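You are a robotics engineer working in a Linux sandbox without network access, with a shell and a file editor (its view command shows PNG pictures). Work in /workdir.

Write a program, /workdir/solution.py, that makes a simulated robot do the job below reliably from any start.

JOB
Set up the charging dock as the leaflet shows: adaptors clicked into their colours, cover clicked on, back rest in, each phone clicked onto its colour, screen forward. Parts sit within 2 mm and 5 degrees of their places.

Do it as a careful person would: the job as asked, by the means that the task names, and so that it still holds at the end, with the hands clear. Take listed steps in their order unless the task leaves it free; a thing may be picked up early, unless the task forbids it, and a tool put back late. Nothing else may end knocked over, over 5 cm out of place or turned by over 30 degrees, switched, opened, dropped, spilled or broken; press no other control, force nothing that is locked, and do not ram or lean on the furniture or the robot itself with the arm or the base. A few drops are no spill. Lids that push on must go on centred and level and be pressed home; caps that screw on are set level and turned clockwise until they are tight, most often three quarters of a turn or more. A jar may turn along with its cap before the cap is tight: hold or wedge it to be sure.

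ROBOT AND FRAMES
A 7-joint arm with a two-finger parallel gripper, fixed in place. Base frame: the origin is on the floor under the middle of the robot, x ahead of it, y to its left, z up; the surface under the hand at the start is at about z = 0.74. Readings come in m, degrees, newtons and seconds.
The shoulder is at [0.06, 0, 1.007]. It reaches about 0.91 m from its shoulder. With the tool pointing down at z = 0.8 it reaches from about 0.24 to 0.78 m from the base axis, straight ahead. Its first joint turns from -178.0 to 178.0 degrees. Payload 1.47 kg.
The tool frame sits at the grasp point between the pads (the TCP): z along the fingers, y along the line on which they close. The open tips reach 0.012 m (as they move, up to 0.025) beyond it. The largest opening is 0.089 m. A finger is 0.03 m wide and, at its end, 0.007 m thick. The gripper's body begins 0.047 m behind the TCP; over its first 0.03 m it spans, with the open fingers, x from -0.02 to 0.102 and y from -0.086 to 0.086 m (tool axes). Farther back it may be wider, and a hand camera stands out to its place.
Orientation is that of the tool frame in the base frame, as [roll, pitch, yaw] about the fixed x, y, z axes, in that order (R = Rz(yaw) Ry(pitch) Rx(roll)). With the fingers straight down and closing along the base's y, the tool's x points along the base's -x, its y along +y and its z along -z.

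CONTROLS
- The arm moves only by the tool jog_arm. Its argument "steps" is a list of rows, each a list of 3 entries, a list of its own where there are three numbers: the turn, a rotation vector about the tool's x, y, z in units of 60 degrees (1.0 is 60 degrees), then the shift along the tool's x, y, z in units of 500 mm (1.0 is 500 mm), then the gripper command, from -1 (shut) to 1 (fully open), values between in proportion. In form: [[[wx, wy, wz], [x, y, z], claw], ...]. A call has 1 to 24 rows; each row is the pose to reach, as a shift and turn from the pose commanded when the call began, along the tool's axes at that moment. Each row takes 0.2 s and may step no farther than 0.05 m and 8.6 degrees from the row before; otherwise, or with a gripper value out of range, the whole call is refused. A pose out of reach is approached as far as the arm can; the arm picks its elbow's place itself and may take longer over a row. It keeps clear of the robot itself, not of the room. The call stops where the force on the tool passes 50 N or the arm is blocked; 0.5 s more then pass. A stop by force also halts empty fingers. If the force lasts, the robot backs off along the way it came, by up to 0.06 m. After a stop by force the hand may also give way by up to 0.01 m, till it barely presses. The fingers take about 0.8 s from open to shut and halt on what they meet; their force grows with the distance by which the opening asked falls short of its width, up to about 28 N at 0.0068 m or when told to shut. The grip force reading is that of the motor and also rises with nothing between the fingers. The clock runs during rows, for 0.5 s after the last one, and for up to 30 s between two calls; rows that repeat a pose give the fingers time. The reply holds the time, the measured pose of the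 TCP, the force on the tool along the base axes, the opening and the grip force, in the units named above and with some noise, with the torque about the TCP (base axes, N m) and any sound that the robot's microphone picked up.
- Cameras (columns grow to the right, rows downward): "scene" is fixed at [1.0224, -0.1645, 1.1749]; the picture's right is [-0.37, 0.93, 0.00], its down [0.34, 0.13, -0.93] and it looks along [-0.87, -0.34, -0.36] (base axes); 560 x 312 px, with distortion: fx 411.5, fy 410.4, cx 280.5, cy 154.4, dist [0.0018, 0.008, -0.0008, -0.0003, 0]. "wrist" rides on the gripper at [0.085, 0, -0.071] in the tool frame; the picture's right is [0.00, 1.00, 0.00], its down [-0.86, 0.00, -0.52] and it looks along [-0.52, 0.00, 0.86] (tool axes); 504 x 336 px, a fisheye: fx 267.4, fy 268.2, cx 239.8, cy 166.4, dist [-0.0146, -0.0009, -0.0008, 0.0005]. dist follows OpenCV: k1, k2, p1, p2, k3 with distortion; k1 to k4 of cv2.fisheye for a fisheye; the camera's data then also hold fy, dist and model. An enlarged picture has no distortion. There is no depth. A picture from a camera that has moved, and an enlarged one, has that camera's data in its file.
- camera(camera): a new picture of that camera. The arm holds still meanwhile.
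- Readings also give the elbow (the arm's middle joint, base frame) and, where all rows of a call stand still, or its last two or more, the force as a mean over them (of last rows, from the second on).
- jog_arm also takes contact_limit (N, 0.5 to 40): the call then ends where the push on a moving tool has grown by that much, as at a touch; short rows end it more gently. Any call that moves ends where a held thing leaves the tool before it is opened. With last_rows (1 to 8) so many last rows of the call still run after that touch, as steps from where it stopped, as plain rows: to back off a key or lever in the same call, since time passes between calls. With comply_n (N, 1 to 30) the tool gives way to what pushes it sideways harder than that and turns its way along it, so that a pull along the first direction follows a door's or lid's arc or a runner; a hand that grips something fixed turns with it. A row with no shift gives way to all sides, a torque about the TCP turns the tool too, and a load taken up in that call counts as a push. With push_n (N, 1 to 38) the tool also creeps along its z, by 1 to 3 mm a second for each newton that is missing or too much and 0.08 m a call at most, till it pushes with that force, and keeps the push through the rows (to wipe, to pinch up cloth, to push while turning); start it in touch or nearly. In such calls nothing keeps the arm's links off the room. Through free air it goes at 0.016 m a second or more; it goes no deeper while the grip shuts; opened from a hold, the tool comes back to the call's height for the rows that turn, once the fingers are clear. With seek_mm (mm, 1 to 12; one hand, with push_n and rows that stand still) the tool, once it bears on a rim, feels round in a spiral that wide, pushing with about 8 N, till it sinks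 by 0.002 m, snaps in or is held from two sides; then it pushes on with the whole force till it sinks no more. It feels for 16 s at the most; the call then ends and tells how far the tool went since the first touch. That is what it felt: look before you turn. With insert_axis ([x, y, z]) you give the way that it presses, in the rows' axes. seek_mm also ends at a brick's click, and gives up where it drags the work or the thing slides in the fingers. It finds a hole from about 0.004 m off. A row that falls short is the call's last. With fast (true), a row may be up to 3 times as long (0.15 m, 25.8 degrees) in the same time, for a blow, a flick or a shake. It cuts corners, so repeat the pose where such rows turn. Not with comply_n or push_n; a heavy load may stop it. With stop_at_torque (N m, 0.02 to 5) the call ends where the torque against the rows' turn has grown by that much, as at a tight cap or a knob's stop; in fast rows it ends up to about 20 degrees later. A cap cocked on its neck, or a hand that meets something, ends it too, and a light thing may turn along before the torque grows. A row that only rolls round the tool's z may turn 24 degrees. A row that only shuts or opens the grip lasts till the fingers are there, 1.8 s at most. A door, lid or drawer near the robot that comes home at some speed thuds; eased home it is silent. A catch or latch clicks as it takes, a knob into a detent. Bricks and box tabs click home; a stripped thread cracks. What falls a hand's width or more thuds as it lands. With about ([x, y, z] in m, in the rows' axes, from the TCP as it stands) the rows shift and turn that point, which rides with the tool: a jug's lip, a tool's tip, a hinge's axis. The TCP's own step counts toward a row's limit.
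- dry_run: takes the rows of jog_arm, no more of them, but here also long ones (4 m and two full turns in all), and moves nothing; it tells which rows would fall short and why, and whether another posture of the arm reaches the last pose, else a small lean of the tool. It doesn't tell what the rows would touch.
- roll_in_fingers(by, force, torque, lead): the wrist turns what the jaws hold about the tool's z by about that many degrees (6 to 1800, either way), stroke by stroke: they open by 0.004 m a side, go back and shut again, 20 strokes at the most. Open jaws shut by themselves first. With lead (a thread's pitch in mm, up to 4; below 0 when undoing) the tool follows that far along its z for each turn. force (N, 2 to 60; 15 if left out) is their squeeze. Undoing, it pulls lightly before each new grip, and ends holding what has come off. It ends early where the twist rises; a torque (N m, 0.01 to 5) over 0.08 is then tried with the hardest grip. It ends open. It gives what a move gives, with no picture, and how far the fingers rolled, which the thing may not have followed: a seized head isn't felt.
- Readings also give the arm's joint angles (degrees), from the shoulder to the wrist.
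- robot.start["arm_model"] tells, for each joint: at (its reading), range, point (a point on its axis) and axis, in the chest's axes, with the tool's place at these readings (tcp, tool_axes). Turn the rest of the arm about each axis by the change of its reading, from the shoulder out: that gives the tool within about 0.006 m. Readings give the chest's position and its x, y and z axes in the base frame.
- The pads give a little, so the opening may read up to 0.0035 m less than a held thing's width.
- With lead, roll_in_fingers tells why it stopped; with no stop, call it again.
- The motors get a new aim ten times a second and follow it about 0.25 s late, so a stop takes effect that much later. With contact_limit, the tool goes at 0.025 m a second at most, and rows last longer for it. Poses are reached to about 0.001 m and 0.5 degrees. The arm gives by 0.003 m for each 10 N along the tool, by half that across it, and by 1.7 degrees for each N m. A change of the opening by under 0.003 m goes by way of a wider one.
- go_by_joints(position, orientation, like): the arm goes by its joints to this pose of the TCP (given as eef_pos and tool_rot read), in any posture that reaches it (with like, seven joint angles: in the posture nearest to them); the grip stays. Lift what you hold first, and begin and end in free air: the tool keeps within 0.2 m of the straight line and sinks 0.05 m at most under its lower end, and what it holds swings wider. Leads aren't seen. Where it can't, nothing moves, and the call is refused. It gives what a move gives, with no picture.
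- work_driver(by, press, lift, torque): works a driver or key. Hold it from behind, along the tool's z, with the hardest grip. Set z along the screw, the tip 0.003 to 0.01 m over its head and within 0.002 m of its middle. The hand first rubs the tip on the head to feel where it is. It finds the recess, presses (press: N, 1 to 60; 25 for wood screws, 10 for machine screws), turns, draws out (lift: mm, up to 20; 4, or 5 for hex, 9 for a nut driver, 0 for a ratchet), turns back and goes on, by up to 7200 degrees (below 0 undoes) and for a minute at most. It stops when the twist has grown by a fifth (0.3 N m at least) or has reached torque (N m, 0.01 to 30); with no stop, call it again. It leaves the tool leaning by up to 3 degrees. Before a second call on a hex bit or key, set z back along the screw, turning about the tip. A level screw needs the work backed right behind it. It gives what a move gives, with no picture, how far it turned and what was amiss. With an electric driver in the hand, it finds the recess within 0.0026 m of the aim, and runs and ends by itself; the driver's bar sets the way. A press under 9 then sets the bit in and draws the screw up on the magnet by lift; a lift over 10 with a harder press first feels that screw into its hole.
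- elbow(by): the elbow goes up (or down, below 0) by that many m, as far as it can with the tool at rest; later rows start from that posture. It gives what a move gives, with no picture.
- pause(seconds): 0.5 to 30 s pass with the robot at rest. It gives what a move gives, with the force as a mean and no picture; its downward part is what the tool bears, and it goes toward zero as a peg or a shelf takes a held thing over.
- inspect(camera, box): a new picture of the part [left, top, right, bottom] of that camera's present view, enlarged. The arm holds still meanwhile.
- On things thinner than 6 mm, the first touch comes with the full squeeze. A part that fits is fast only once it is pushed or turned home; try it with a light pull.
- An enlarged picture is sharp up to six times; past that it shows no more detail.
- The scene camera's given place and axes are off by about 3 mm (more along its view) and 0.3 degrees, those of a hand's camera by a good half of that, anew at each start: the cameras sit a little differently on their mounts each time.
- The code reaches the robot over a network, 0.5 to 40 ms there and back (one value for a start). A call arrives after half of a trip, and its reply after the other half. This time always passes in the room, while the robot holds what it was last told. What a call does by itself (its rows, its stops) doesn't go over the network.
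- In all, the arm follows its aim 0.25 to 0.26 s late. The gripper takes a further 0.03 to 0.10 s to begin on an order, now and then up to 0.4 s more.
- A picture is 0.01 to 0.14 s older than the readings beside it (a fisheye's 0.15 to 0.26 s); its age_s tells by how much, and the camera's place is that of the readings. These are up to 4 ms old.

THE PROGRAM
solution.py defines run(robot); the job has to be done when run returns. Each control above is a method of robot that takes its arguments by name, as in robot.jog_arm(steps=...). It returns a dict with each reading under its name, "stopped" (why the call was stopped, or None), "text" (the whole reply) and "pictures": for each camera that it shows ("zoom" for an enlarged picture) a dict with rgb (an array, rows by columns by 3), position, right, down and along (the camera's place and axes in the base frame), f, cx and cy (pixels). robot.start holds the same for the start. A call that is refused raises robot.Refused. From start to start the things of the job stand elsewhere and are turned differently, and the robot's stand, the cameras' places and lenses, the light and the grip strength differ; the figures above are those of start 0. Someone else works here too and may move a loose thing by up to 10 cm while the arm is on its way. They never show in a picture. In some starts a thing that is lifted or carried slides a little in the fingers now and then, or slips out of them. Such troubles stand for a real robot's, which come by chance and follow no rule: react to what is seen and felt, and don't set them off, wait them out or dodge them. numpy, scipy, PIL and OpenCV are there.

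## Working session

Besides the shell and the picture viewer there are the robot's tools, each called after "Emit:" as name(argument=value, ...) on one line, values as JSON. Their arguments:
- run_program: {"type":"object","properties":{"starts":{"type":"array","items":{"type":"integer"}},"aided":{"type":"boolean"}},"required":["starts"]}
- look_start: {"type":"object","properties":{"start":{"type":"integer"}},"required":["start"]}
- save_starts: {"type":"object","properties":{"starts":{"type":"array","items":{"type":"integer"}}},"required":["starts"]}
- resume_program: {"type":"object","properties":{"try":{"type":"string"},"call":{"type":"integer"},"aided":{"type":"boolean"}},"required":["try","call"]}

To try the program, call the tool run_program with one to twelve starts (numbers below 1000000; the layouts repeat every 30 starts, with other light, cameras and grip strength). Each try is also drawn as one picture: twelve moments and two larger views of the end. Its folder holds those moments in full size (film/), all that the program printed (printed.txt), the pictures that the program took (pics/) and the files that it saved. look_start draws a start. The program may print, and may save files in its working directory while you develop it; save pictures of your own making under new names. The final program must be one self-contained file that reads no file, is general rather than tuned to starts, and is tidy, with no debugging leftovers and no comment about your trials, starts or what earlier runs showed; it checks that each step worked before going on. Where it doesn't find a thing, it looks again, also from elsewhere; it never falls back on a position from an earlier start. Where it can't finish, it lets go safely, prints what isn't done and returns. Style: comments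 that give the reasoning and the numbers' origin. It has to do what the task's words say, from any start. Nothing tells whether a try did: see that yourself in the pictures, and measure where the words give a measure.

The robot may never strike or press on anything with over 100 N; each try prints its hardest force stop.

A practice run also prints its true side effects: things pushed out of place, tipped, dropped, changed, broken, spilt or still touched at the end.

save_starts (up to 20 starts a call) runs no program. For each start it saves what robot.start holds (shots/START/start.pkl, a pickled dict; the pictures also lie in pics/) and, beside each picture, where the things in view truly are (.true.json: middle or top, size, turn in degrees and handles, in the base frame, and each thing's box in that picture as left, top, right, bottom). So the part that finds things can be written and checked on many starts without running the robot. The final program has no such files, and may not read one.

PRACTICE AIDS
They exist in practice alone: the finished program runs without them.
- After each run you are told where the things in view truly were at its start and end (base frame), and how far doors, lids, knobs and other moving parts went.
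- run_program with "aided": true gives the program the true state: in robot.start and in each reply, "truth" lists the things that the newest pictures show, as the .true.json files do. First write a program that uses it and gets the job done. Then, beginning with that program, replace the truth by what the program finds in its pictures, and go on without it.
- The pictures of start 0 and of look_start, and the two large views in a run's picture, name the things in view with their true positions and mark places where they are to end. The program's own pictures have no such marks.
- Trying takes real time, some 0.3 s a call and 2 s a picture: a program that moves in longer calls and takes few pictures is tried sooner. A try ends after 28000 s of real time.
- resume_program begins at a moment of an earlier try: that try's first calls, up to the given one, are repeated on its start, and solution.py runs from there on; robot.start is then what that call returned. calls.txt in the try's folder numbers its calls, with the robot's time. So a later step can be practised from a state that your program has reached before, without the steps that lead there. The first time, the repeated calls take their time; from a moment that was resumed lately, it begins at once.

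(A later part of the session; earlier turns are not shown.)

```bash
cd /workdir; ls; ls dev; wc -l dev/p*.py; cat dev/p1.py
```

```text
dev
dev_v1
pics
runs
shots
solution.py
start0
M14.npy
a.png
b.png
base.py
build.sh
cal14.npy
exp_head.py
fits.py
hooks.py
lg.sh
meas1.py
meas2.py
mont.py
off.py
p1.py
p2.py
p3.py
p4.py
plan.py
sc0.png
sc1.png
sc2.png
show.py
survey.py
survey2.py
t1.py
t2.py
t3.py
t4.py
  337 dev/p1.py
  193 dev/p2.py
  159 dev/p3.py
  467 dev/p4.py
   61 dev/plan.py
 1217 total
"""Sets up the charging dock: adaptors, cover, back rest, phones, in the leaflet's order.

The dock's printed marks calibrate the hand camera. Each part is then found in pictures, gripped
across its thickness, measured again between the fingers, and lowered onto the freshly measured
dock under a force guard. A click and a last look tell that it is home.

Lengths are in mm, angles in degrees, forces in N; poses are 4 x 4 matrices. The dock's frame
lies in the middle of its top: x from the red to the blue socket, y to the back, z up. A part's
frame lies in the middle of its body, with the same axes once it is fitted.
"""
import itertools
import re
from dataclasses import dataclass

import cv2
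import numpy as np
from numpy.linalg import inv, norm
from scipy.ndimage import gaussian_filter1d, map_coordinates
from scipy.optimize import least_squares
from scipy.spatial.transform import Rotation


class Setback(Exception):
    """A step did not work; it may work when it is begun afresh."""


# ---------------------------------------------------------------------------- geometry

def shift(x=0.0, y=0.0, z=0.0):
    pose = np.eye(4)
    pose[:3, 3] = x, y, z
    return pose


def turn(x=0.0, y=0.0, z=0.0):
    pose = np.eye(4)
    pose[:3, :3] = Rotation.from_rotvec([x, y, z], degrees=True).as_matrix()
    return pose


def moved(pose, by):
    """The pose after a shift by[:3] and a turn by[3:] in its own axes."""
    return pose @ shift(*by[:3]) @ turn(*by[3:])


def offset(pose, other):
    """The shift and turn, in the axes of pose, that lead to the other pose."""
    step = inv(pose) @ other
    return np.r_[step[:3, 3], Rotation.from_matrix(step[:3, :3]).as_rotvec(degrees=True)]


def placed(pose, points):
    return np.asarray(points, float) @ pose[:3, :3].T + pose[:3, 3]


def heading(vector):
    return np.degrees(np.arctan2(vector[1], vector[0]))


def wrapped(angle):
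    return (angle + 180) % 360 - 180


def box(pose, low, high):
    """A box from corner to corner in the frame of pose, as (its middle's pose, half sizes)."""
    low, high = np.array(low, float), np.array(high, float)
    return pose @ shift(*(low + high) / 2), (high - low) / 2


def gaps(poses, halves, other):
    """How far each of these boxes stays from the other one, by separating axes."""
    rel = inv(other[0]) @ poses
    own = rel[:, :3, :3].transpose(0, 2, 1)
    fixed = np.broadcast_to(np.eye(3), own.shape)
    crossed = np.cross(own[:, :, None], fixed[:, None]).reshape(-1, 9, 3)
    axes = np.concatenate([own, fixed, crossed], axis=1)
    length = norm(axes, axis=2)
    apart = (np.abs(np.einsum("nak,nk->na", axes, rel[:, :3, 3])) - np.abs(axes) @ other[1]
             - np.einsum("nak,nk->na", np.abs(axes @ rel[:, :3, :3]), halves))
    return np.where(length > 0.05, apart / np.maximum(length, 0.05), -np.inf).max(axis=1)


# ---------------------------------------------------------------------------- the hand's shape

FINGER_HALF_WIDTH = 15.0
FULL_OPENING = 89.0


def tip_reach(opening):
    """How far the tips stand beyond the TCP; the fingers swing on an arc (measured by touch)."""
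    return float(np.interp(opening, [20, 40, 60, 89], [25.3, 23.9, 21.2, 12.4]))


def hand_boxes(opening):
    """Fingers, knuckles, body and camera in the tool frame, after the data sheet and pictures."""
    tool, tip, pad = np.eye(4), tip_reach(opening), opening / 2
    boxes = [box(tool, (-20, -55, -77), (26, 55, -47)),
             box(tool, (-58, -58, -175), (40, 58, -70)),
             box(tool, (20, -18, -130), (108, 18, -47))]
    for side in (tool, turn(z=180)):
        boxes += [box(side, (-15, pad, tip - 14), (15, pad + 7.5, tip)),
                  box(side, (-15, pad, tip - 42), (15, pad + 13, tip - 14)),
                  box(side, (-19, pad + 2, tip - 62), (19, pad + 24, tip - 34)),
                  box(side, (-19, pad + 8, -77), (19, max(pad + 42, 62), tip - 50))]
    return boxes


# ---------------------------------------------------------------------------- pictures

class View:
    """A picture and its camera. A hand camera's view also knows the tool that carried it."""

    def __init__(self, picture, tool=None, mount=None, opening=0.0):
        self.rgb = np.asarray(picture["rgb"], np.float32)[..., :3]
        self.size = np.array(self.rgb.shape[1::-1])
        self.focal = np.array([picture["f"], picture.get("fy", picture["f"])], float)
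        self.centre = np.array([picture["cx"], picture["cy"]], float)
        self.fisheye = picture.get("model") == "fisheye"
        self.dist = np.array(picture.get("dist", np.zeros(5)), float)
        self.tool, self.mount, self.opening = tool, mount, opening
        self.given = shift(*np.multiply(picture["position"], 1000))
        axes = np.column_stack([picture["right"], picture["down"], picture["along"]])
        self.given[:3, :3] = Rotation.from_matrix(axes).as_matrix()

    @property
    def pose(self):
        return self.given if self.tool is None else self.tool @ self.mount

    def project(self, points):
        x, y, z = placed(inv(self.pose), points).T
        if self.fisheye:
            off_axis = np.hypot(x, y) + 1e-9
            angle = np.arctan2(off_axis, z)
            scale = angle * np.polyval([*self.dist[::-1], 1], angle ** 2) / off_axis
        else:
            z = np.maximum(z, 1.0)
            squared = np.minimum((x * x + y * y) / z ** 2, 2.0)
            scale = (1 + self.dist[0] * squared + self.dist[1] * squared ** 2) / z
        return np.column_stack([x * scale, y * scale]) * self.focal + self.centre

    def on_level(self, pixels, z):
        """Where the rays of these pixels meet the level z."""
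        flat = ((np.atleast_2d(pixels) - self.centre) / self.focal)[None]
        undistort = cv2.fisheye.undistortPoints if self.fisheye else cv2.undistortPoints
        flat = undistort(flat, np.eye(3), self.dist).reshape(-1, 2)
        rays = np.column_stack([flat, np.ones(len(flat))]) @ self.pose[:3, :3].T
        eye = self.pose[:3, 3]
        return eye + rays * ((z - eye[2]) / np.minimum(rays[:, 2], -1e-3))[:, None]

    def sees(self, points, blockers=()):
        """Which points lie in the picture, with neither the hand nor a blocker in the way."""
        pixels = self.project(points)
        seen = np.all((pixels > 3) & (pixels < self.size - 4), axis=1)
        if self.tool is not None:
            hand = hand_boxes(self.opening + 0.8)
            blockers = [*blockers, *((self.tool @ at, half) for at, half in hand[:1] + hand[3:])]
        for at, half in blockers:
            eye = placed(inv(at), self.pose[:3, 3])
            ray = placed(inv(at), points) - eye + 1e-9
            ends = np.sort([(-half - eye) / ray, (half - eye) / ray], axis=0)
            enters, leaves = ends[0].max(axis=1), ends[1].min(axis=1)
            seen &= ~((enters < leaves) & (enters < 1) & (leaves > 0))
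        return seen

    def sample(self, pixels):
        rows_cols = [pixels[..., 1], pixels[..., 0]]
        return np.stack([map_coordinates(self.rgb[..., k], rows_cols, order=1, mode="nearest")
                         for k in range(3)], axis=-1)


def strength(rgb, look):
    """How much colours have a look, scaled so that the things with it reach about 1 and the
    wood, the grey board and white stay near 0. Ratios, so that the exposure hardly matters."""
    r, g, b = rgb[..., 0], rgb[..., 1], rgb[..., 2]
    total = r + g + b + 40
    if look == "red":
        return (r - g - np.abs(g - b)) / total / 0.34
    if look == "green":
        return (g - np.maximum(r, b)) / total / 0.17
    if look == "blue":
        return (b - np.maximum(r, g)) / total / 0.21
    if look == "yellow":
        return (g - b - np.abs(r - g) / 2) / total / 0.2
    if look == "white":
        return np.log(rgb.min(axis=-1) + 15) / 0.6
    return -np.log(total) / 0.6


def blobs(view, look, level=0.45, least=4):
    """The convex outlines of the regions whose strength of that look passes the level."""
    mask = (strength(cv2.GaussianBlur(view.rgb, (0, 0), 0.6), look) > level).astype(np.uint8)
    mask = cv2.morphologyEx(mask, cv2.MORPH_CLOSE, np.ones((3, 3), np.uint8))
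    count, labels, stats, _ = cv2.connectedComponentsWithStats(mask)
    return [cv2.convexHull(np.argwhere(labels == k)[:, ::-1].astype(np.float32))[:, 0]
            for k in range(1, count) if stats[k, cv2.CC_STAT_AREA] >= least]


def middle(outline):
    return (outline.min(axis=0) + outline.max(axis=0)) / 2


# ---------------------------------------------------------------------------- models of edges

class Mark:
    """A flat rectangle on a part: a printed field or the rim of a hole. look is that of its
    inside (None: any change); it counts only in searches of at most `within` mm, as it could
    be mistaken for a neighbouring edge in wider ones."""

    def __init__(self, centre, half, corner, look, sides="+x -x +y -y", within=np.inf):
        self.centre, self.look, self.within = np.array(centre, float), look, within
        points, tangents = [], []
        for side in sides.split():
            across = "xy".index(side[1])
            along, sign = np.eye(3)[1 - across], 1 if side[0] == "+" else -1
            span = half[1 - across] - corner
            for t in np.linspace(-span, span, int(np.clip(span, 5, 50))):
                points.append(self.centre + sign * half[across] * np.eye(3)[across] + t * along)
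                tangents.append(along)
        self.points, self.tangents = np.array(points), np.array(tangents)

    def outline(self, view, pose):
        return self.points, self.tangents


class Solid:
    """A box with the edges along `axis` rounded and the others bevelled, seen by its outline."""

    def __init__(self, centre, half, axis, corner, bevel, look, within=np.inf):
        self.centre, self.look, self.within = np.array(centre, float), look, within
        angles = np.radians(np.repeat([0, 90, 180, 270], 5) + np.tile(np.linspace(0, 90, 5), 4))
        quadrant = np.repeat([[1, 1], [-1, 1], [-1, -1], [1, -1]], 5, axis=0)
        core = quadrant * (np.delete(half, axis) - corner)
        ring = np.column_stack([np.cos(angles), np.sin(angles)])
        self.points = self.centre + np.vstack([
            np.insert(core + (corner - inset) * ring, axis,
                      sign * (half[axis] - bevel + inset), axis=1)
            for sign in (-1, 1) for inset in (0, bevel)])

    def outline(self, view, pose):
        eye = placed(inv(view.pose) @ pose, self.points)
        flat = (eye[:, :2] / np.maximum(eye[:, 2:], 1) * view.focal).astype(np.float32)
        hull = cv2.convexHull(flat, returnPoints=False)[:, 0]
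        hull = np.append(hull, hull[0])
        run = np.r_[0, np.cumsum(norm(np.diff(flat[hull], axis=0), axis=1) + 1e-6)]
        at = np.linspace(0, run[-1], int(np.clip(run[-1] / 2, 24, 600)), endpoint=False)
        side = np.searchsorted(run, at, side="right") - 1
        first, second = self.points[hull[side]], self.points[hull[side + 1]]
        share = ((at - run[side]) / np.diff(run)[side])[:, None]
        return first + share * (second - first), (second - first) / norm(second - first, axis=1)[:, None]


def find_edges(view, shapes, pose, reach, blockers=()):
    """Searches across the model's visible outlines, up to reach mm each way, for the true edges.
    Gives the model's points, the pixels found for them (nan if none) and the search directions."""
    found = [(np.empty((0, 3)), np.empty((0, 2)), np.empty((0, 2)))]
    for shape in shapes:
        if reach > shape.within:
            continue
        points, tangents = shape.outline(view, pose)
        seen = view.sees(placed(pose, points), blockers)
        if not seen.any():
            continue
        points, tangents = points[seen], tangents[seen]
        world = placed(pose, points)
        pixels = view.project(world)
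        along = view.project(placed(pose, points + 0.05 * tangents)) - pixels
        along /= norm(along, axis=1)[:, None] + 1e-12
        out = along[:, ::-1] * [1, -1]
        inside = view.project(placed(pose, [shape.centre]))
        out *= np.sign(np.sum(out * (pixels - inside), axis=1))[:, None]

        span = max(2.0, reach * view.focal[0] / np.median(norm(world - view.pose[:3, 3], axis=1)))
        steps = np.arange(-round(2 * span) - 8, round(2 * span) + 9) / 2
        line = pixels[:, None] + steps[None, :, None] * out[:, None]
        colours = np.mean([view.sample(line + k * along[:, None]) for k in (-1, 0, 1)], axis=0)
        slope = gaussian_filter1d(colours, 1.8, axis=1, order=1)
        if shape.look is None:
            drop = norm(slope, axis=2) / (gaussian_filter1d(colours.mean(axis=2), 4, axis=1) + 30)
        else:
            drop = -gaussian_filter1d(strength(colours, shape.look), 2.2, axis=1, order=1)
        nearness = (np.abs(steps) <= span) / (1 + 0.7 * (steps / span) ** 2)
        best = np.argmax(drop * nearness, axis=1)
        rows = np.arange(len(best))

        # The look tells which edge it is; the plain colour change places it without bias.
        change = colours[rows, np.maximum(best - 5, 0)] - colours[rows, np.minimum(best + 5, len(steps) - 1)]
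        steep = -np.einsum("nsk,nk->ns", slope, change)
        close = np.abs(np.arange(len(steps)) - best[:, None]) <= 3
        peak = np.clip(np.argmax(np.where(close, steep, -np.inf), axis=1), 1, len(steps) - 2)
        before, top, after = (steep[rows, peak + k] for k in (-1, 0, 1))
        between = np.clip((before - after) / (2 * (before - 2 * top + after) - 1e-9), -1, 1)
        edge = pixels + out * (steps[peak] + between / 2)[:, None]
        edge[drop[rows, best] < 0.02] = np.nan
        found.append((points, edge, out))
    return [np.vstack(column) for column in zip(*found)]


def misses(view, pose, edges):
    """How many pixels the model's points lie from the edges found for them."""
    points, pixels, out = edges
    return np.sum((view.project(placed(pose, points)) - pixels) * out, axis=1)


def robust_solve(errors, start, spread, scale, noise):
    """Least squares with Cauchy weights on errors(x) (pixels, each uncertain by noise; nan is
    left out), with x held to 0 +- spread."""
    x, spread = np.array(start, float), np.array(spread, float)
    for _ in range(5):
        now = errors(x)
        use = np.isfinite(now)
        slopes = np.column_stack([(errors(x + 0.01 * e) - now)[use] / 0.01 for e in np.eye(len(x))])
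        weighted = slopes.T / (1 + (now[use] / scale) ** 2) / noise ** 2
        x -= np.linalg.solve(weighted @ slopes + np.diag(spread ** -2),
                             weighted @ now[use] + x * spread ** -2)
    return x


def fit(views, shapes, guess, spread, reaches, blockers=()):
    """The pose near the guess (within about spread, per axis) that lays the shapes on the
    pictures' edges, and the share of their visible outline that then lies on an edge."""
    x = np.zeros(6)
    for reach in reaches:
        edges = [find_edges(v, shapes, moved(guess, x), reach, blockers) for v in views]

        def errors(by):
            return np.concatenate([misses(v, moved(guess, by), e) for v, e in zip(views, edges)])

        per_mm = np.mean([v.focal[0] / norm(v.pose[:3, 3] - guess[:3, 3]) for v in views])
        # An edge's points err together, so the whole outline counts as four measurements.
        noise = np.hypot(0.3, 0.08 * per_mm) * np.sqrt(len(errors(x)) / 4 + 1)
        x = robust_solve(errors, x, spread, max(0.6, reach * per_mm / 4), noise)
    hits = np.abs(errors(x)) < max(1.0, 0.25 * per_mm)
    # A long part's sides also match when it lies further along, so its cross edges count apart.
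    out = np.vstack([found[2] for found in edges])
    sides = np.abs(out @ np.linalg.eigh(out.T @ out)[1][:, 1]) > 0.7
    share = min(hits[sides].sum() / max(sides.sum(), 20), hits[~sides].sum() / max((~sides).sum(), 3))
    return moved(guess, x), share
```

```bash
cd /workdir; cat dev/p2.py dev/p3.py
```

```text
# ---------------------------------------------------------------------------- the kit
# Sizes are those of the kit itself, measured in calibrated close-ups to about 0.1 mm.

TABLE_Z = 740.0                    # given; it only guides the first search
BOARD_THICKNESS = 8.0
DOCK_HALF = (125.0, 45.0)
DOCK_HEIGHT = 24.0
SOCKETS = {"red": -78.0, "green": 0.0, "blue": 78.0}
LABEL_Y = -33.3
DOCK_LABELS = [Mark((x, LABEL_Y, 0), (25, 7.25), 3.5, colour) for colour, x in SOCKETS.items()]
DOCK_PATCHES = [Mark((x, 0, 0), (14, 9.95), 3.5, colour) for colour, x in SOCKETS.items()]
LEAFLET = shift(0, 150, -DOCK_HEIGHT) @ turn(x=-30)    # it leans back no nearer than this plane

# The cover's yellow stripe, its slot and its three windows.
STRIPE_Y, STRIPE_HALF = -16.3, 112.7
COVER_SHAPES = [Mark((0, STRIPE_Y, 7), (STRIPE_HALF, 1.0), 0.5, "yellow"),
                Mark((0, 10.4, 7), (110.3, 2.3), 0.8, "dark", "+y", within=1.5),
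                Mark((0, 10.4, 7), (110.3, 2.3), 0.8, "dark", "+x -x", within=3),
                *(Mark((x, 2.2, 7), (9.4, 4.45), 1.0, None, "+x -x -y", within=3)
                  for x in SOCKETS.values())]


@dataclass(eq=False)
class Part:
    """One loose part of the kit. Heights on it count from the middle of its body."""

    kind: str
    colour: str
    half: tuple                    # half sizes of its body
    shapes: list                   # the edges by which it is measured
    seat: np.ndarray               # its pose on the dock
    entry: float                   # how deep it sinks into the seat
    push: float                    # about twice the push that takes it home
    stage: tuple                   # where it waits, from the seat, for the last look at the dock
    tips: float                    # the height of the finger tips on it
    lift: float                    # how far it must be free to rise, off its holder and its seat
    stored: float                  # its height over the dock's top while it is unused
    holder: tuple = None           # two corners of the rack or stand that it waits in
    sunk: float = 0.0              # how much of its body that holder hides
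    below: float = 0.0             # how far a plug stands out under its body
    above: float = 0.0             # and over it
    grips: tuple = (0,)            # where along it the fingers may take it
    play: tuple = (5, 5, 0.3, 0.3, 0.3, 5)     # how uncertain its pose is; most stand level
    latches: bool = True
    fitted: bool = False
    pose: np.ndarray = None        # where it was last seen; None while it is missing
    eye: np.ndarray = None         # where the camera was then
    home: np.ndarray = None        # where it was first seen, in its holder

    def __post_init__(self):
        self.name, self.half = f"{self.colour} {self.kind}", np.array(self.half, float)
        self.thickness = 2 * self.half[1]
        self.opening = self.thickness + 16
        self.hover = self.half[2] + self.above - self.tips + 18    # the tips 18 mm over its top

    def bounds(self, pose, sag=0.0):
        return box(pose, -self.half - [0, 0, self.below + sag], self.half + [0, 0, self.above])

    def corners(self, pose):
        at, half = self.bounds(pose)
        return placed(at, half * list(itertools.product((-1, 1), repeat=3)))


def adaptor(colour):
    return Part("adaptor", colour, (9, 4, 7), [Solid((0, 0, 0), (9, 4, 7), 2, 2.0, 0.7, colour)],
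                shift(SOCKETS[colour], 0, 7), entry=12, push=22, stage=(0, 0, 36), tips=-5, lift=55,
                stored=-3, holder=((-16, -32, -21), (16, 32, -7)), below=12, above=6)


def cover():
    # It waits behind its seat, where it does not hide the dock's labels. It may lie aslant on
    # the board's edge, and so near other things that its middle cannot be gripped.
    return Part("cover", "dark", (120, 20, 7), COVER_SHAPES, shift(0, -2.2, 7), entry=14, push=18,
                stage=(0, 26, 36), tips=-3.5, lift=65, stored=-19, play=(5, 5, 4, 3, 3, 3),
                grips=(0, *range(-90, 91, 15)))


def back_rest():
    # It is taken off its middle, so that the camera sees one end of it in the hand.
    return Part("back rest", "white", (110, 2, 36), [Solid((0, 0, 0), (110, 2, 36), 1, 0.3, 0.2, "white")],
                shift(0, 8.2, 38), entry=12, push=10, stage=(0, 0, 34), tips=10, lift=65, stored=12,
                holder=((-75, -12, -36), (75, 12, -20)), sunk=16, grips=(-32,), latches=False)


def phone(colour):
    # It waits in front of its seat, as it ends less than 1 mm from the back rest.
    half = (29.6, 5.3, 61)
    return Part("phone", colour, half, [Solid((0, 0, 0), half, 1, 6.5, 0.9, colour)],
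                shift(SOCKETS[colour], 0, 75), entry=6, push=16, stage=(0, -12, 22), tips=31, lift=100,
                stored=40, holder=((-37, -12, -64), (37, 12, -42)), sunk=19)


# ---------------------------------------------------------------------------- first guesses

def dock_guess(view, z):
    """The dock's rough pose from its row of coloured labels on white, or None."""
    spots = {colour: [view.on_level(middle(b), z)[0] for b in blobs(view, colour, 0.35)]
             for colour in SOCKETS}
    painted = np.array([(x, LABEL_Y + y, 0) for x in (-20, -7, 7, 20) for y in (-4.5, 4.5)])
    blank = np.array([(x, y, 0) for x in (-114, -39, 39, 114) for y in (-37, -30, 30)])
    best, best_score = None, 0.35
    for first, second in itertools.combinations(SOCKETS, 2):
        apart = SOCKETS[second] - SOCKETS[first]
        for p, q in itertools.product(spots[first], spots[second]):
            if abs(norm(q - p) / apart - 1) > 0.12:
                continue
            pose = (shift(*(p + q) / 2) @ turn(z=heading(q - p))
                    @ shift(-(SOCKETS[first] + SOCKETS[second]) / 2, -LABEL_Y))
            score = 0.0
            for colour, x in SOCKETS.items():
                inside, outside = placed(pose, painted + [x, 0, 0]), placed(pose, blank)
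                paint = [np.clip(strength(view.sample(view.project(points)), colour), 0, 1)
                         * view.sees(points) for points in (inside, outside)]
                score += paint[0].mean() / 3 - paint[1].mean()
            if score > best_score:
                best, best_score = pose, score
    return best


def cover_guesses(view, z):
    """Rough poses of the cover from its yellow stripe, a thin bright line with the dark body
    on one side; the one with the most of the stripe in sight first."""
    smooth = cv2.GaussianBlur(view.rgb, (0, 0), 0.6)
    yellow = smooth[..., 1] - smooth[..., 2]
    size = 2 * int(2.5 * view.focal[0] / (view.pose[2, 3] - z) + 1.5) + 1
    ridge = cv2.morphologyEx(yellow, cv2.MORPH_TOPHAT, np.ones((size, size), np.uint8))
    mask = (ridge > 0.13 * np.median(smooth[..., 1])) & (strength(smooth, "yellow") > 0.35)
    if not mask.any():
        return []
    labels = cv2.connectedComponents(mask.astype(np.uint8))[1][mask]
    points = view.on_level(np.argwhere(mask)[:, ::-1].astype(float), z)
    guesses = []
    for k in np.nonzero(np.bincount(labels) >= 20)[0]:
        # A finger may cut the stripe in two, so all that lies on a piece's line is joined to it.
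        on_line = labels == k
        for _ in range(2):
            centre = points[on_line].mean(axis=0)
            along = np.linalg.svd(points[on_line] - centre, full_matrices=False)[2][0]
            line = shift(*centre) @ turn(z=heading(along))
            x, y, _ = placed(inv(line), points).T
            on_line = (labels == k) | (np.abs(y) < 2.5) & (np.abs(x) < 2 * STRIPE_HALF)
        x, y = x[on_line], y[on_line]
        if not 60 < np.ptp(x) < 260 or y.std() > 2.5 or any(
                norm(offset(pose, line)[1:3] - [STRIPE_Y, 7]) < 3 for _, pose in guesses):
            continue
        behind = np.array([(t, y - STRIPE_Y, 0) for t in np.quantile(x, np.linspace(0.1, 0.9, 9))
                           for y in (-9, -5, 9.5, 11.5, 16)])
        light = [view.sample(view.project(placed(line, behind * [1, side, 1]))).max(axis=1).mean()
                 for side in (1, -1)]
        if min(light) > 0.9 * max(light):
            continue
        # Of a stripe that is not seen whole, either end may be a true one.
        middles = [x.min() + STRIPE_HALF, x.max() - STRIPE_HALF]
        for at in [np.mean(middles)] if np.ptp(middles) < 16 else middles:
            guesses.append((np.ptp(x), line @ shift(at) @ turn(z=180 * np.argmin(light))
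                            @ shift(0, -STRIPE_Y, -7)))
    return [pose for _, pose in sorted(guesses, key=lambda guess: -guess[0])]


def solid_guesses(view, part, z):
    """Rough poses of an upright, plain-coloured part with its middle at the height z, the
    likeliest first. It is slid and turned until its outline matches a region of that colour."""
    if part.colour == "white":
        white = strength(view.rgb, "white")
        dim, bright = np.percentile(white, [40, 97])
        outlines = [b for share in (0.35, 0.55, 0.75)
                    for b in blobs(view, "white", dim + share * (bright - dim), 100)]
    else:
        outlines = blobs(view, part.colour, 0.33, 15)
    points = part.shapes[0].points.copy()
    points[:, 2] = np.maximum(points[:, 2], part.sunk - part.half[2])
    angles = np.linspace(0, 2 * np.pi, 24, endpoint=False)
    directions = np.array([np.cos(angles), np.sin(angles)])
    guesses = []
    for outline in outlines:
        extent = (outline @ directions).max(axis=0) + 0.3
        centre = view.on_level(middle(outline), z)[0]
        per_mm = view.focal[0] / norm(centre - view.pose[:3, 3])

        def pose_of(x):
            return shift(centre[0] + x[0], centre[1] + x[1], z) @ turn(z=x[2])

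        def errors(x):
            model = view.project(placed(pose_of(x), points))
            return ((model @ directions).max(axis=0) - extent) / (per_mm * norm(part.half) + 6)

        start = min(([0, 0, yaw] for yaw in range(0, 180, 12)), key=lambda x: norm(errors(x)))
        if np.abs(errors(start)).mean() < 0.3:
            result = least_squares(errors, start, loss="soft_l1", f_scale=0.03, max_nfev=25)
            guesses.append((np.abs(result.fun).mean(), pose_of(result.x)))
    return [pose for error, pose in sorted(guesses, key=lambda guess: guess[0]) if error < 0.1]


# ---------------------------------------------------------------------------- the arm

DOWN = turn(x=180)
ROLL_LIMIT = 150                   # the last joint stops at 175; a leant hand needs some of the rest
WRIST = (0, 0, -247)               # by the arm's model, the wrist lies this far behind the TCP,
WRIST_ASIDE = 76                   # this far off the tool's axis,
FULL_STRETCH = 649                 # and this far from the shoulder when the elbow is straight


def raised(pose, by):
    return shift(z=by) @ pose


class Arm:
    """The robot's controls, in mm and poses."""

    def __init__(self, robot):
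        self.robot, self.claw, self.sound = robot, 1.0, None
        self.note(robot.start)
        self.shoulder = np.multiply(robot.start["chest position"], 1000) + [60, 0, 0]
        self.lens = robot.start["pictures"]["wrist"]
        self.mount = inv(self.tool) @ View(self.lens).given

    def call(self, control, **arguments):
        """Uses a control and listens: a latch snaps as it takes, and pops as it lets go."""
        try:
            reply = getattr(self.robot, control)(**arguments)
        except self.robot.Refused as refusal:
            raise Setback(f"the robot refused a move ({refusal})") from None
        for line in re.findall(r"^heard.*", reply["text"], re.MULTILINE):
            self.sound = [self.sound, *re.findall(r"snap|pop", line)][-1]
        return reply

    def note(self, reply):
        self.reply, self.rested = reply, False
        self.tool = shift(*np.multiply(reply["eef_pos"], 1000))
        self.tool[:3, :3] = Rotation.from_euler("xyz", reply["tool_rot"], degrees=True).as_matrix()
        self.opening = 1000 * reply["grip_width"]
        self.force = np.array(reply.get("mean force", reply["wrist_force"]))
        self.joints = np.array(reply["joint angles"])
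        self.stopped = bool(reply["stopped"]) or "out of reach" in reply["text"]

    # Ways are laid out round the shoulder, as radius, bearing, height, roll and two tilts. The
    # roll is about the last joint's angle, so a straight way in it never crosses that joint's stop.

    def polar(self, tool, near=0.0):
        out = (tool[:3, 3] - self.shoulder)[:2]
        yaw = heading([tool[0, 0] - tool[1, 1], tool[1, 0] + tool[0, 1]])
        roll = near + wrapped(heading(out) - yaw - near)
        tilt = offset(turn(z=yaw) @ DOWN, tool)[3:5]
        return np.r_[norm(out), heading(out), tool[2, 3], roll, tilt]

    def here(self):
        return self.polar(self.tool, self.joints[6])

    def tool_at(self, place):
        radius, bearing, z, roll, *tilt = place
        return (shift(*self.shoulder[:2], z) @ turn(z=bearing) @ shift(radius) @ turn(z=-roll)
                @ DOWN @ turn(*tilt))

    def way(self, start, end, step):
        """Tool poses from one polar place to another, at most step mm and 7.5 degrees apart."""
        change = end - start
        length = norm([change[0], np.radians(change[1]) * max(start[0], end[0]), change[2]])
        angle = abs(change[1] - change[3]) + norm(change[4:])
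        count = int(max(length / step, angle / min(step, 7.5))) + 1
        return np.array([self.tool_at(place) for place in np.linspace(start, end, count + 1)[1:]])

    def reaches(self, tools, spare=9):
        """Whether the arm gets to all these poses with that much of its stretch to spare."""
        axis = np.asarray(tools)[:, :3, 2]
        wrist = (np.asarray(tools) @ [*WRIST, 1])[:, :3] - self.shoulder
        stretch = np.hypot(np.sum(wrist * axis, axis=1), norm(np.cross(wrist, axis), axis=1) - WRIST_ASIDE)
        return 220 < stretch.min() and stretch.max() < FULL_STRETCH - spare

    def jog(self, tools, **options):
        steps = np.round([offset(self.tool, tool) for tool in tools], 4)
        rows = [[(step[3:] / 60).tolist(), (step[:3] / 500).tolist(), self.claw] for step in steps]
        self.note(self.call("jog_arm", steps=rows, **options))

    def follow(self, tools, **options):
        """Goes along the poses; tells whether it came through without being stopped."""
        for first in range(0, len(tools), 24):
            self.jog(tools[first:first + 24], **options)
            if self.stopped:
                return False
        return True

    def untwist(self):
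        """The arm picks its elbow's place itself and may drift toward its joints' stops. It is
        set upright in steps of 30 degrees, during which the tool strays by a few mm only."""
        for _ in range(5):
            if abs(self.joints[2]) < 20:
                return
            bearing = heading(placed(self.tool, WRIST) - self.shoulder)
            twist = np.array([wrapped(self.joints[0] - bearing), 0, self.joints[2], 0, 0, 0, 0])
            like = self.joints - twist * min(1, 30 / np.abs(twist).max())
            self.note(self.call("go_by_joints", position=self.reply["eef_pos"],
                                orientation=self.reply["tool_rot"], like=like.tolist()))

    def roll_to(self, roll):
        """Turns the hand where it is, with the fingers straight down."""
        self.follow(self.way(self.here(), np.r_[self.here()[:3], roll, 0, 0], 36))

    def glide(self, goal, step=15.0, **options):
        """A short move straight to the goal."""
        here = self.here()
        return self.follow(self.way(here, self.polar(goal, here[3]), step), **options)

    def nudge(self, by):
        """A small shift along the base's axes; the two still rows give a mean force."""
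        self.jog([shift(*by) @ self.tool] * 3)

    def creep(self, goal, start, point):
        """Brings a point that rides with the tool exactly to its goal, coming from start (a shift
        off the goal); tells whether nothing was in the way. The arm lands up to 1 mm off, at
        random. So the steps are short, and each corrects less than the one before, which
        averages those errors out."""
        start = np.array(start, float)
        for _ in range(4):
            if not self.glide(shift(*start) @ goal, 8, contact_limit=4):
                return False
            if norm(offset(self.tool, goal)[3:]) < 0.3:
                break
        for left, gain in ((1, 1), (0.75, 0.7), (0.5, 0.4), (0.25, 0.3), (0, 0.5), (0, 0.5), (0, 0.5)):
            error = placed(goal, point) + left * start - placed(self.tool, point)
            if left == 0 and norm(error[:2]) < 0.6:
                break
            self.jog([shift(*gain * error - min(left, 0.25) * start) @ self.tool], contact_limit=4)
            if self.stopped:
                return False
        return True

    def open_to(self, opening):
        self.claw = 2 * opening / FULL_OPENING - 1
        self.jog([self.tool])

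    def rest(self):
        """The hand camera's pictures are up to 0.26 s old, and the arm lags as much again."""
        if not self.rested:
            self.note(self.call("pause", seconds=0.6))
            self.rested = True

    def look(self, points=None):
        """A picture by the hand camera: the whole of it, or enlarged (up to six times, 84
        pixels) on these points."""
        self.rest()
        if points is None:
            picture = self.call("camera", camera="wrist")["pictures"]["wrist"]
        else:
            lens = View(self.lens, self.tool, self.mount)
            pixels = np.clip(lens.project(points), 0, lens.size)
            side = np.clip(1.15 * np.ptp(pixels, axis=0).max() + 16, 84, lens.size.min())
            corner = np.clip(middle(pixels) - side / 2, 0, lens.size - side)
            frame = [int(edge) for edge in (*corner, *(corner + side))]
            picture = self.call("inspect", camera="wrist", box=frame)["pictures"]["zoom"]
        return View(picture, self.tool, self.mount, self.opening)
```

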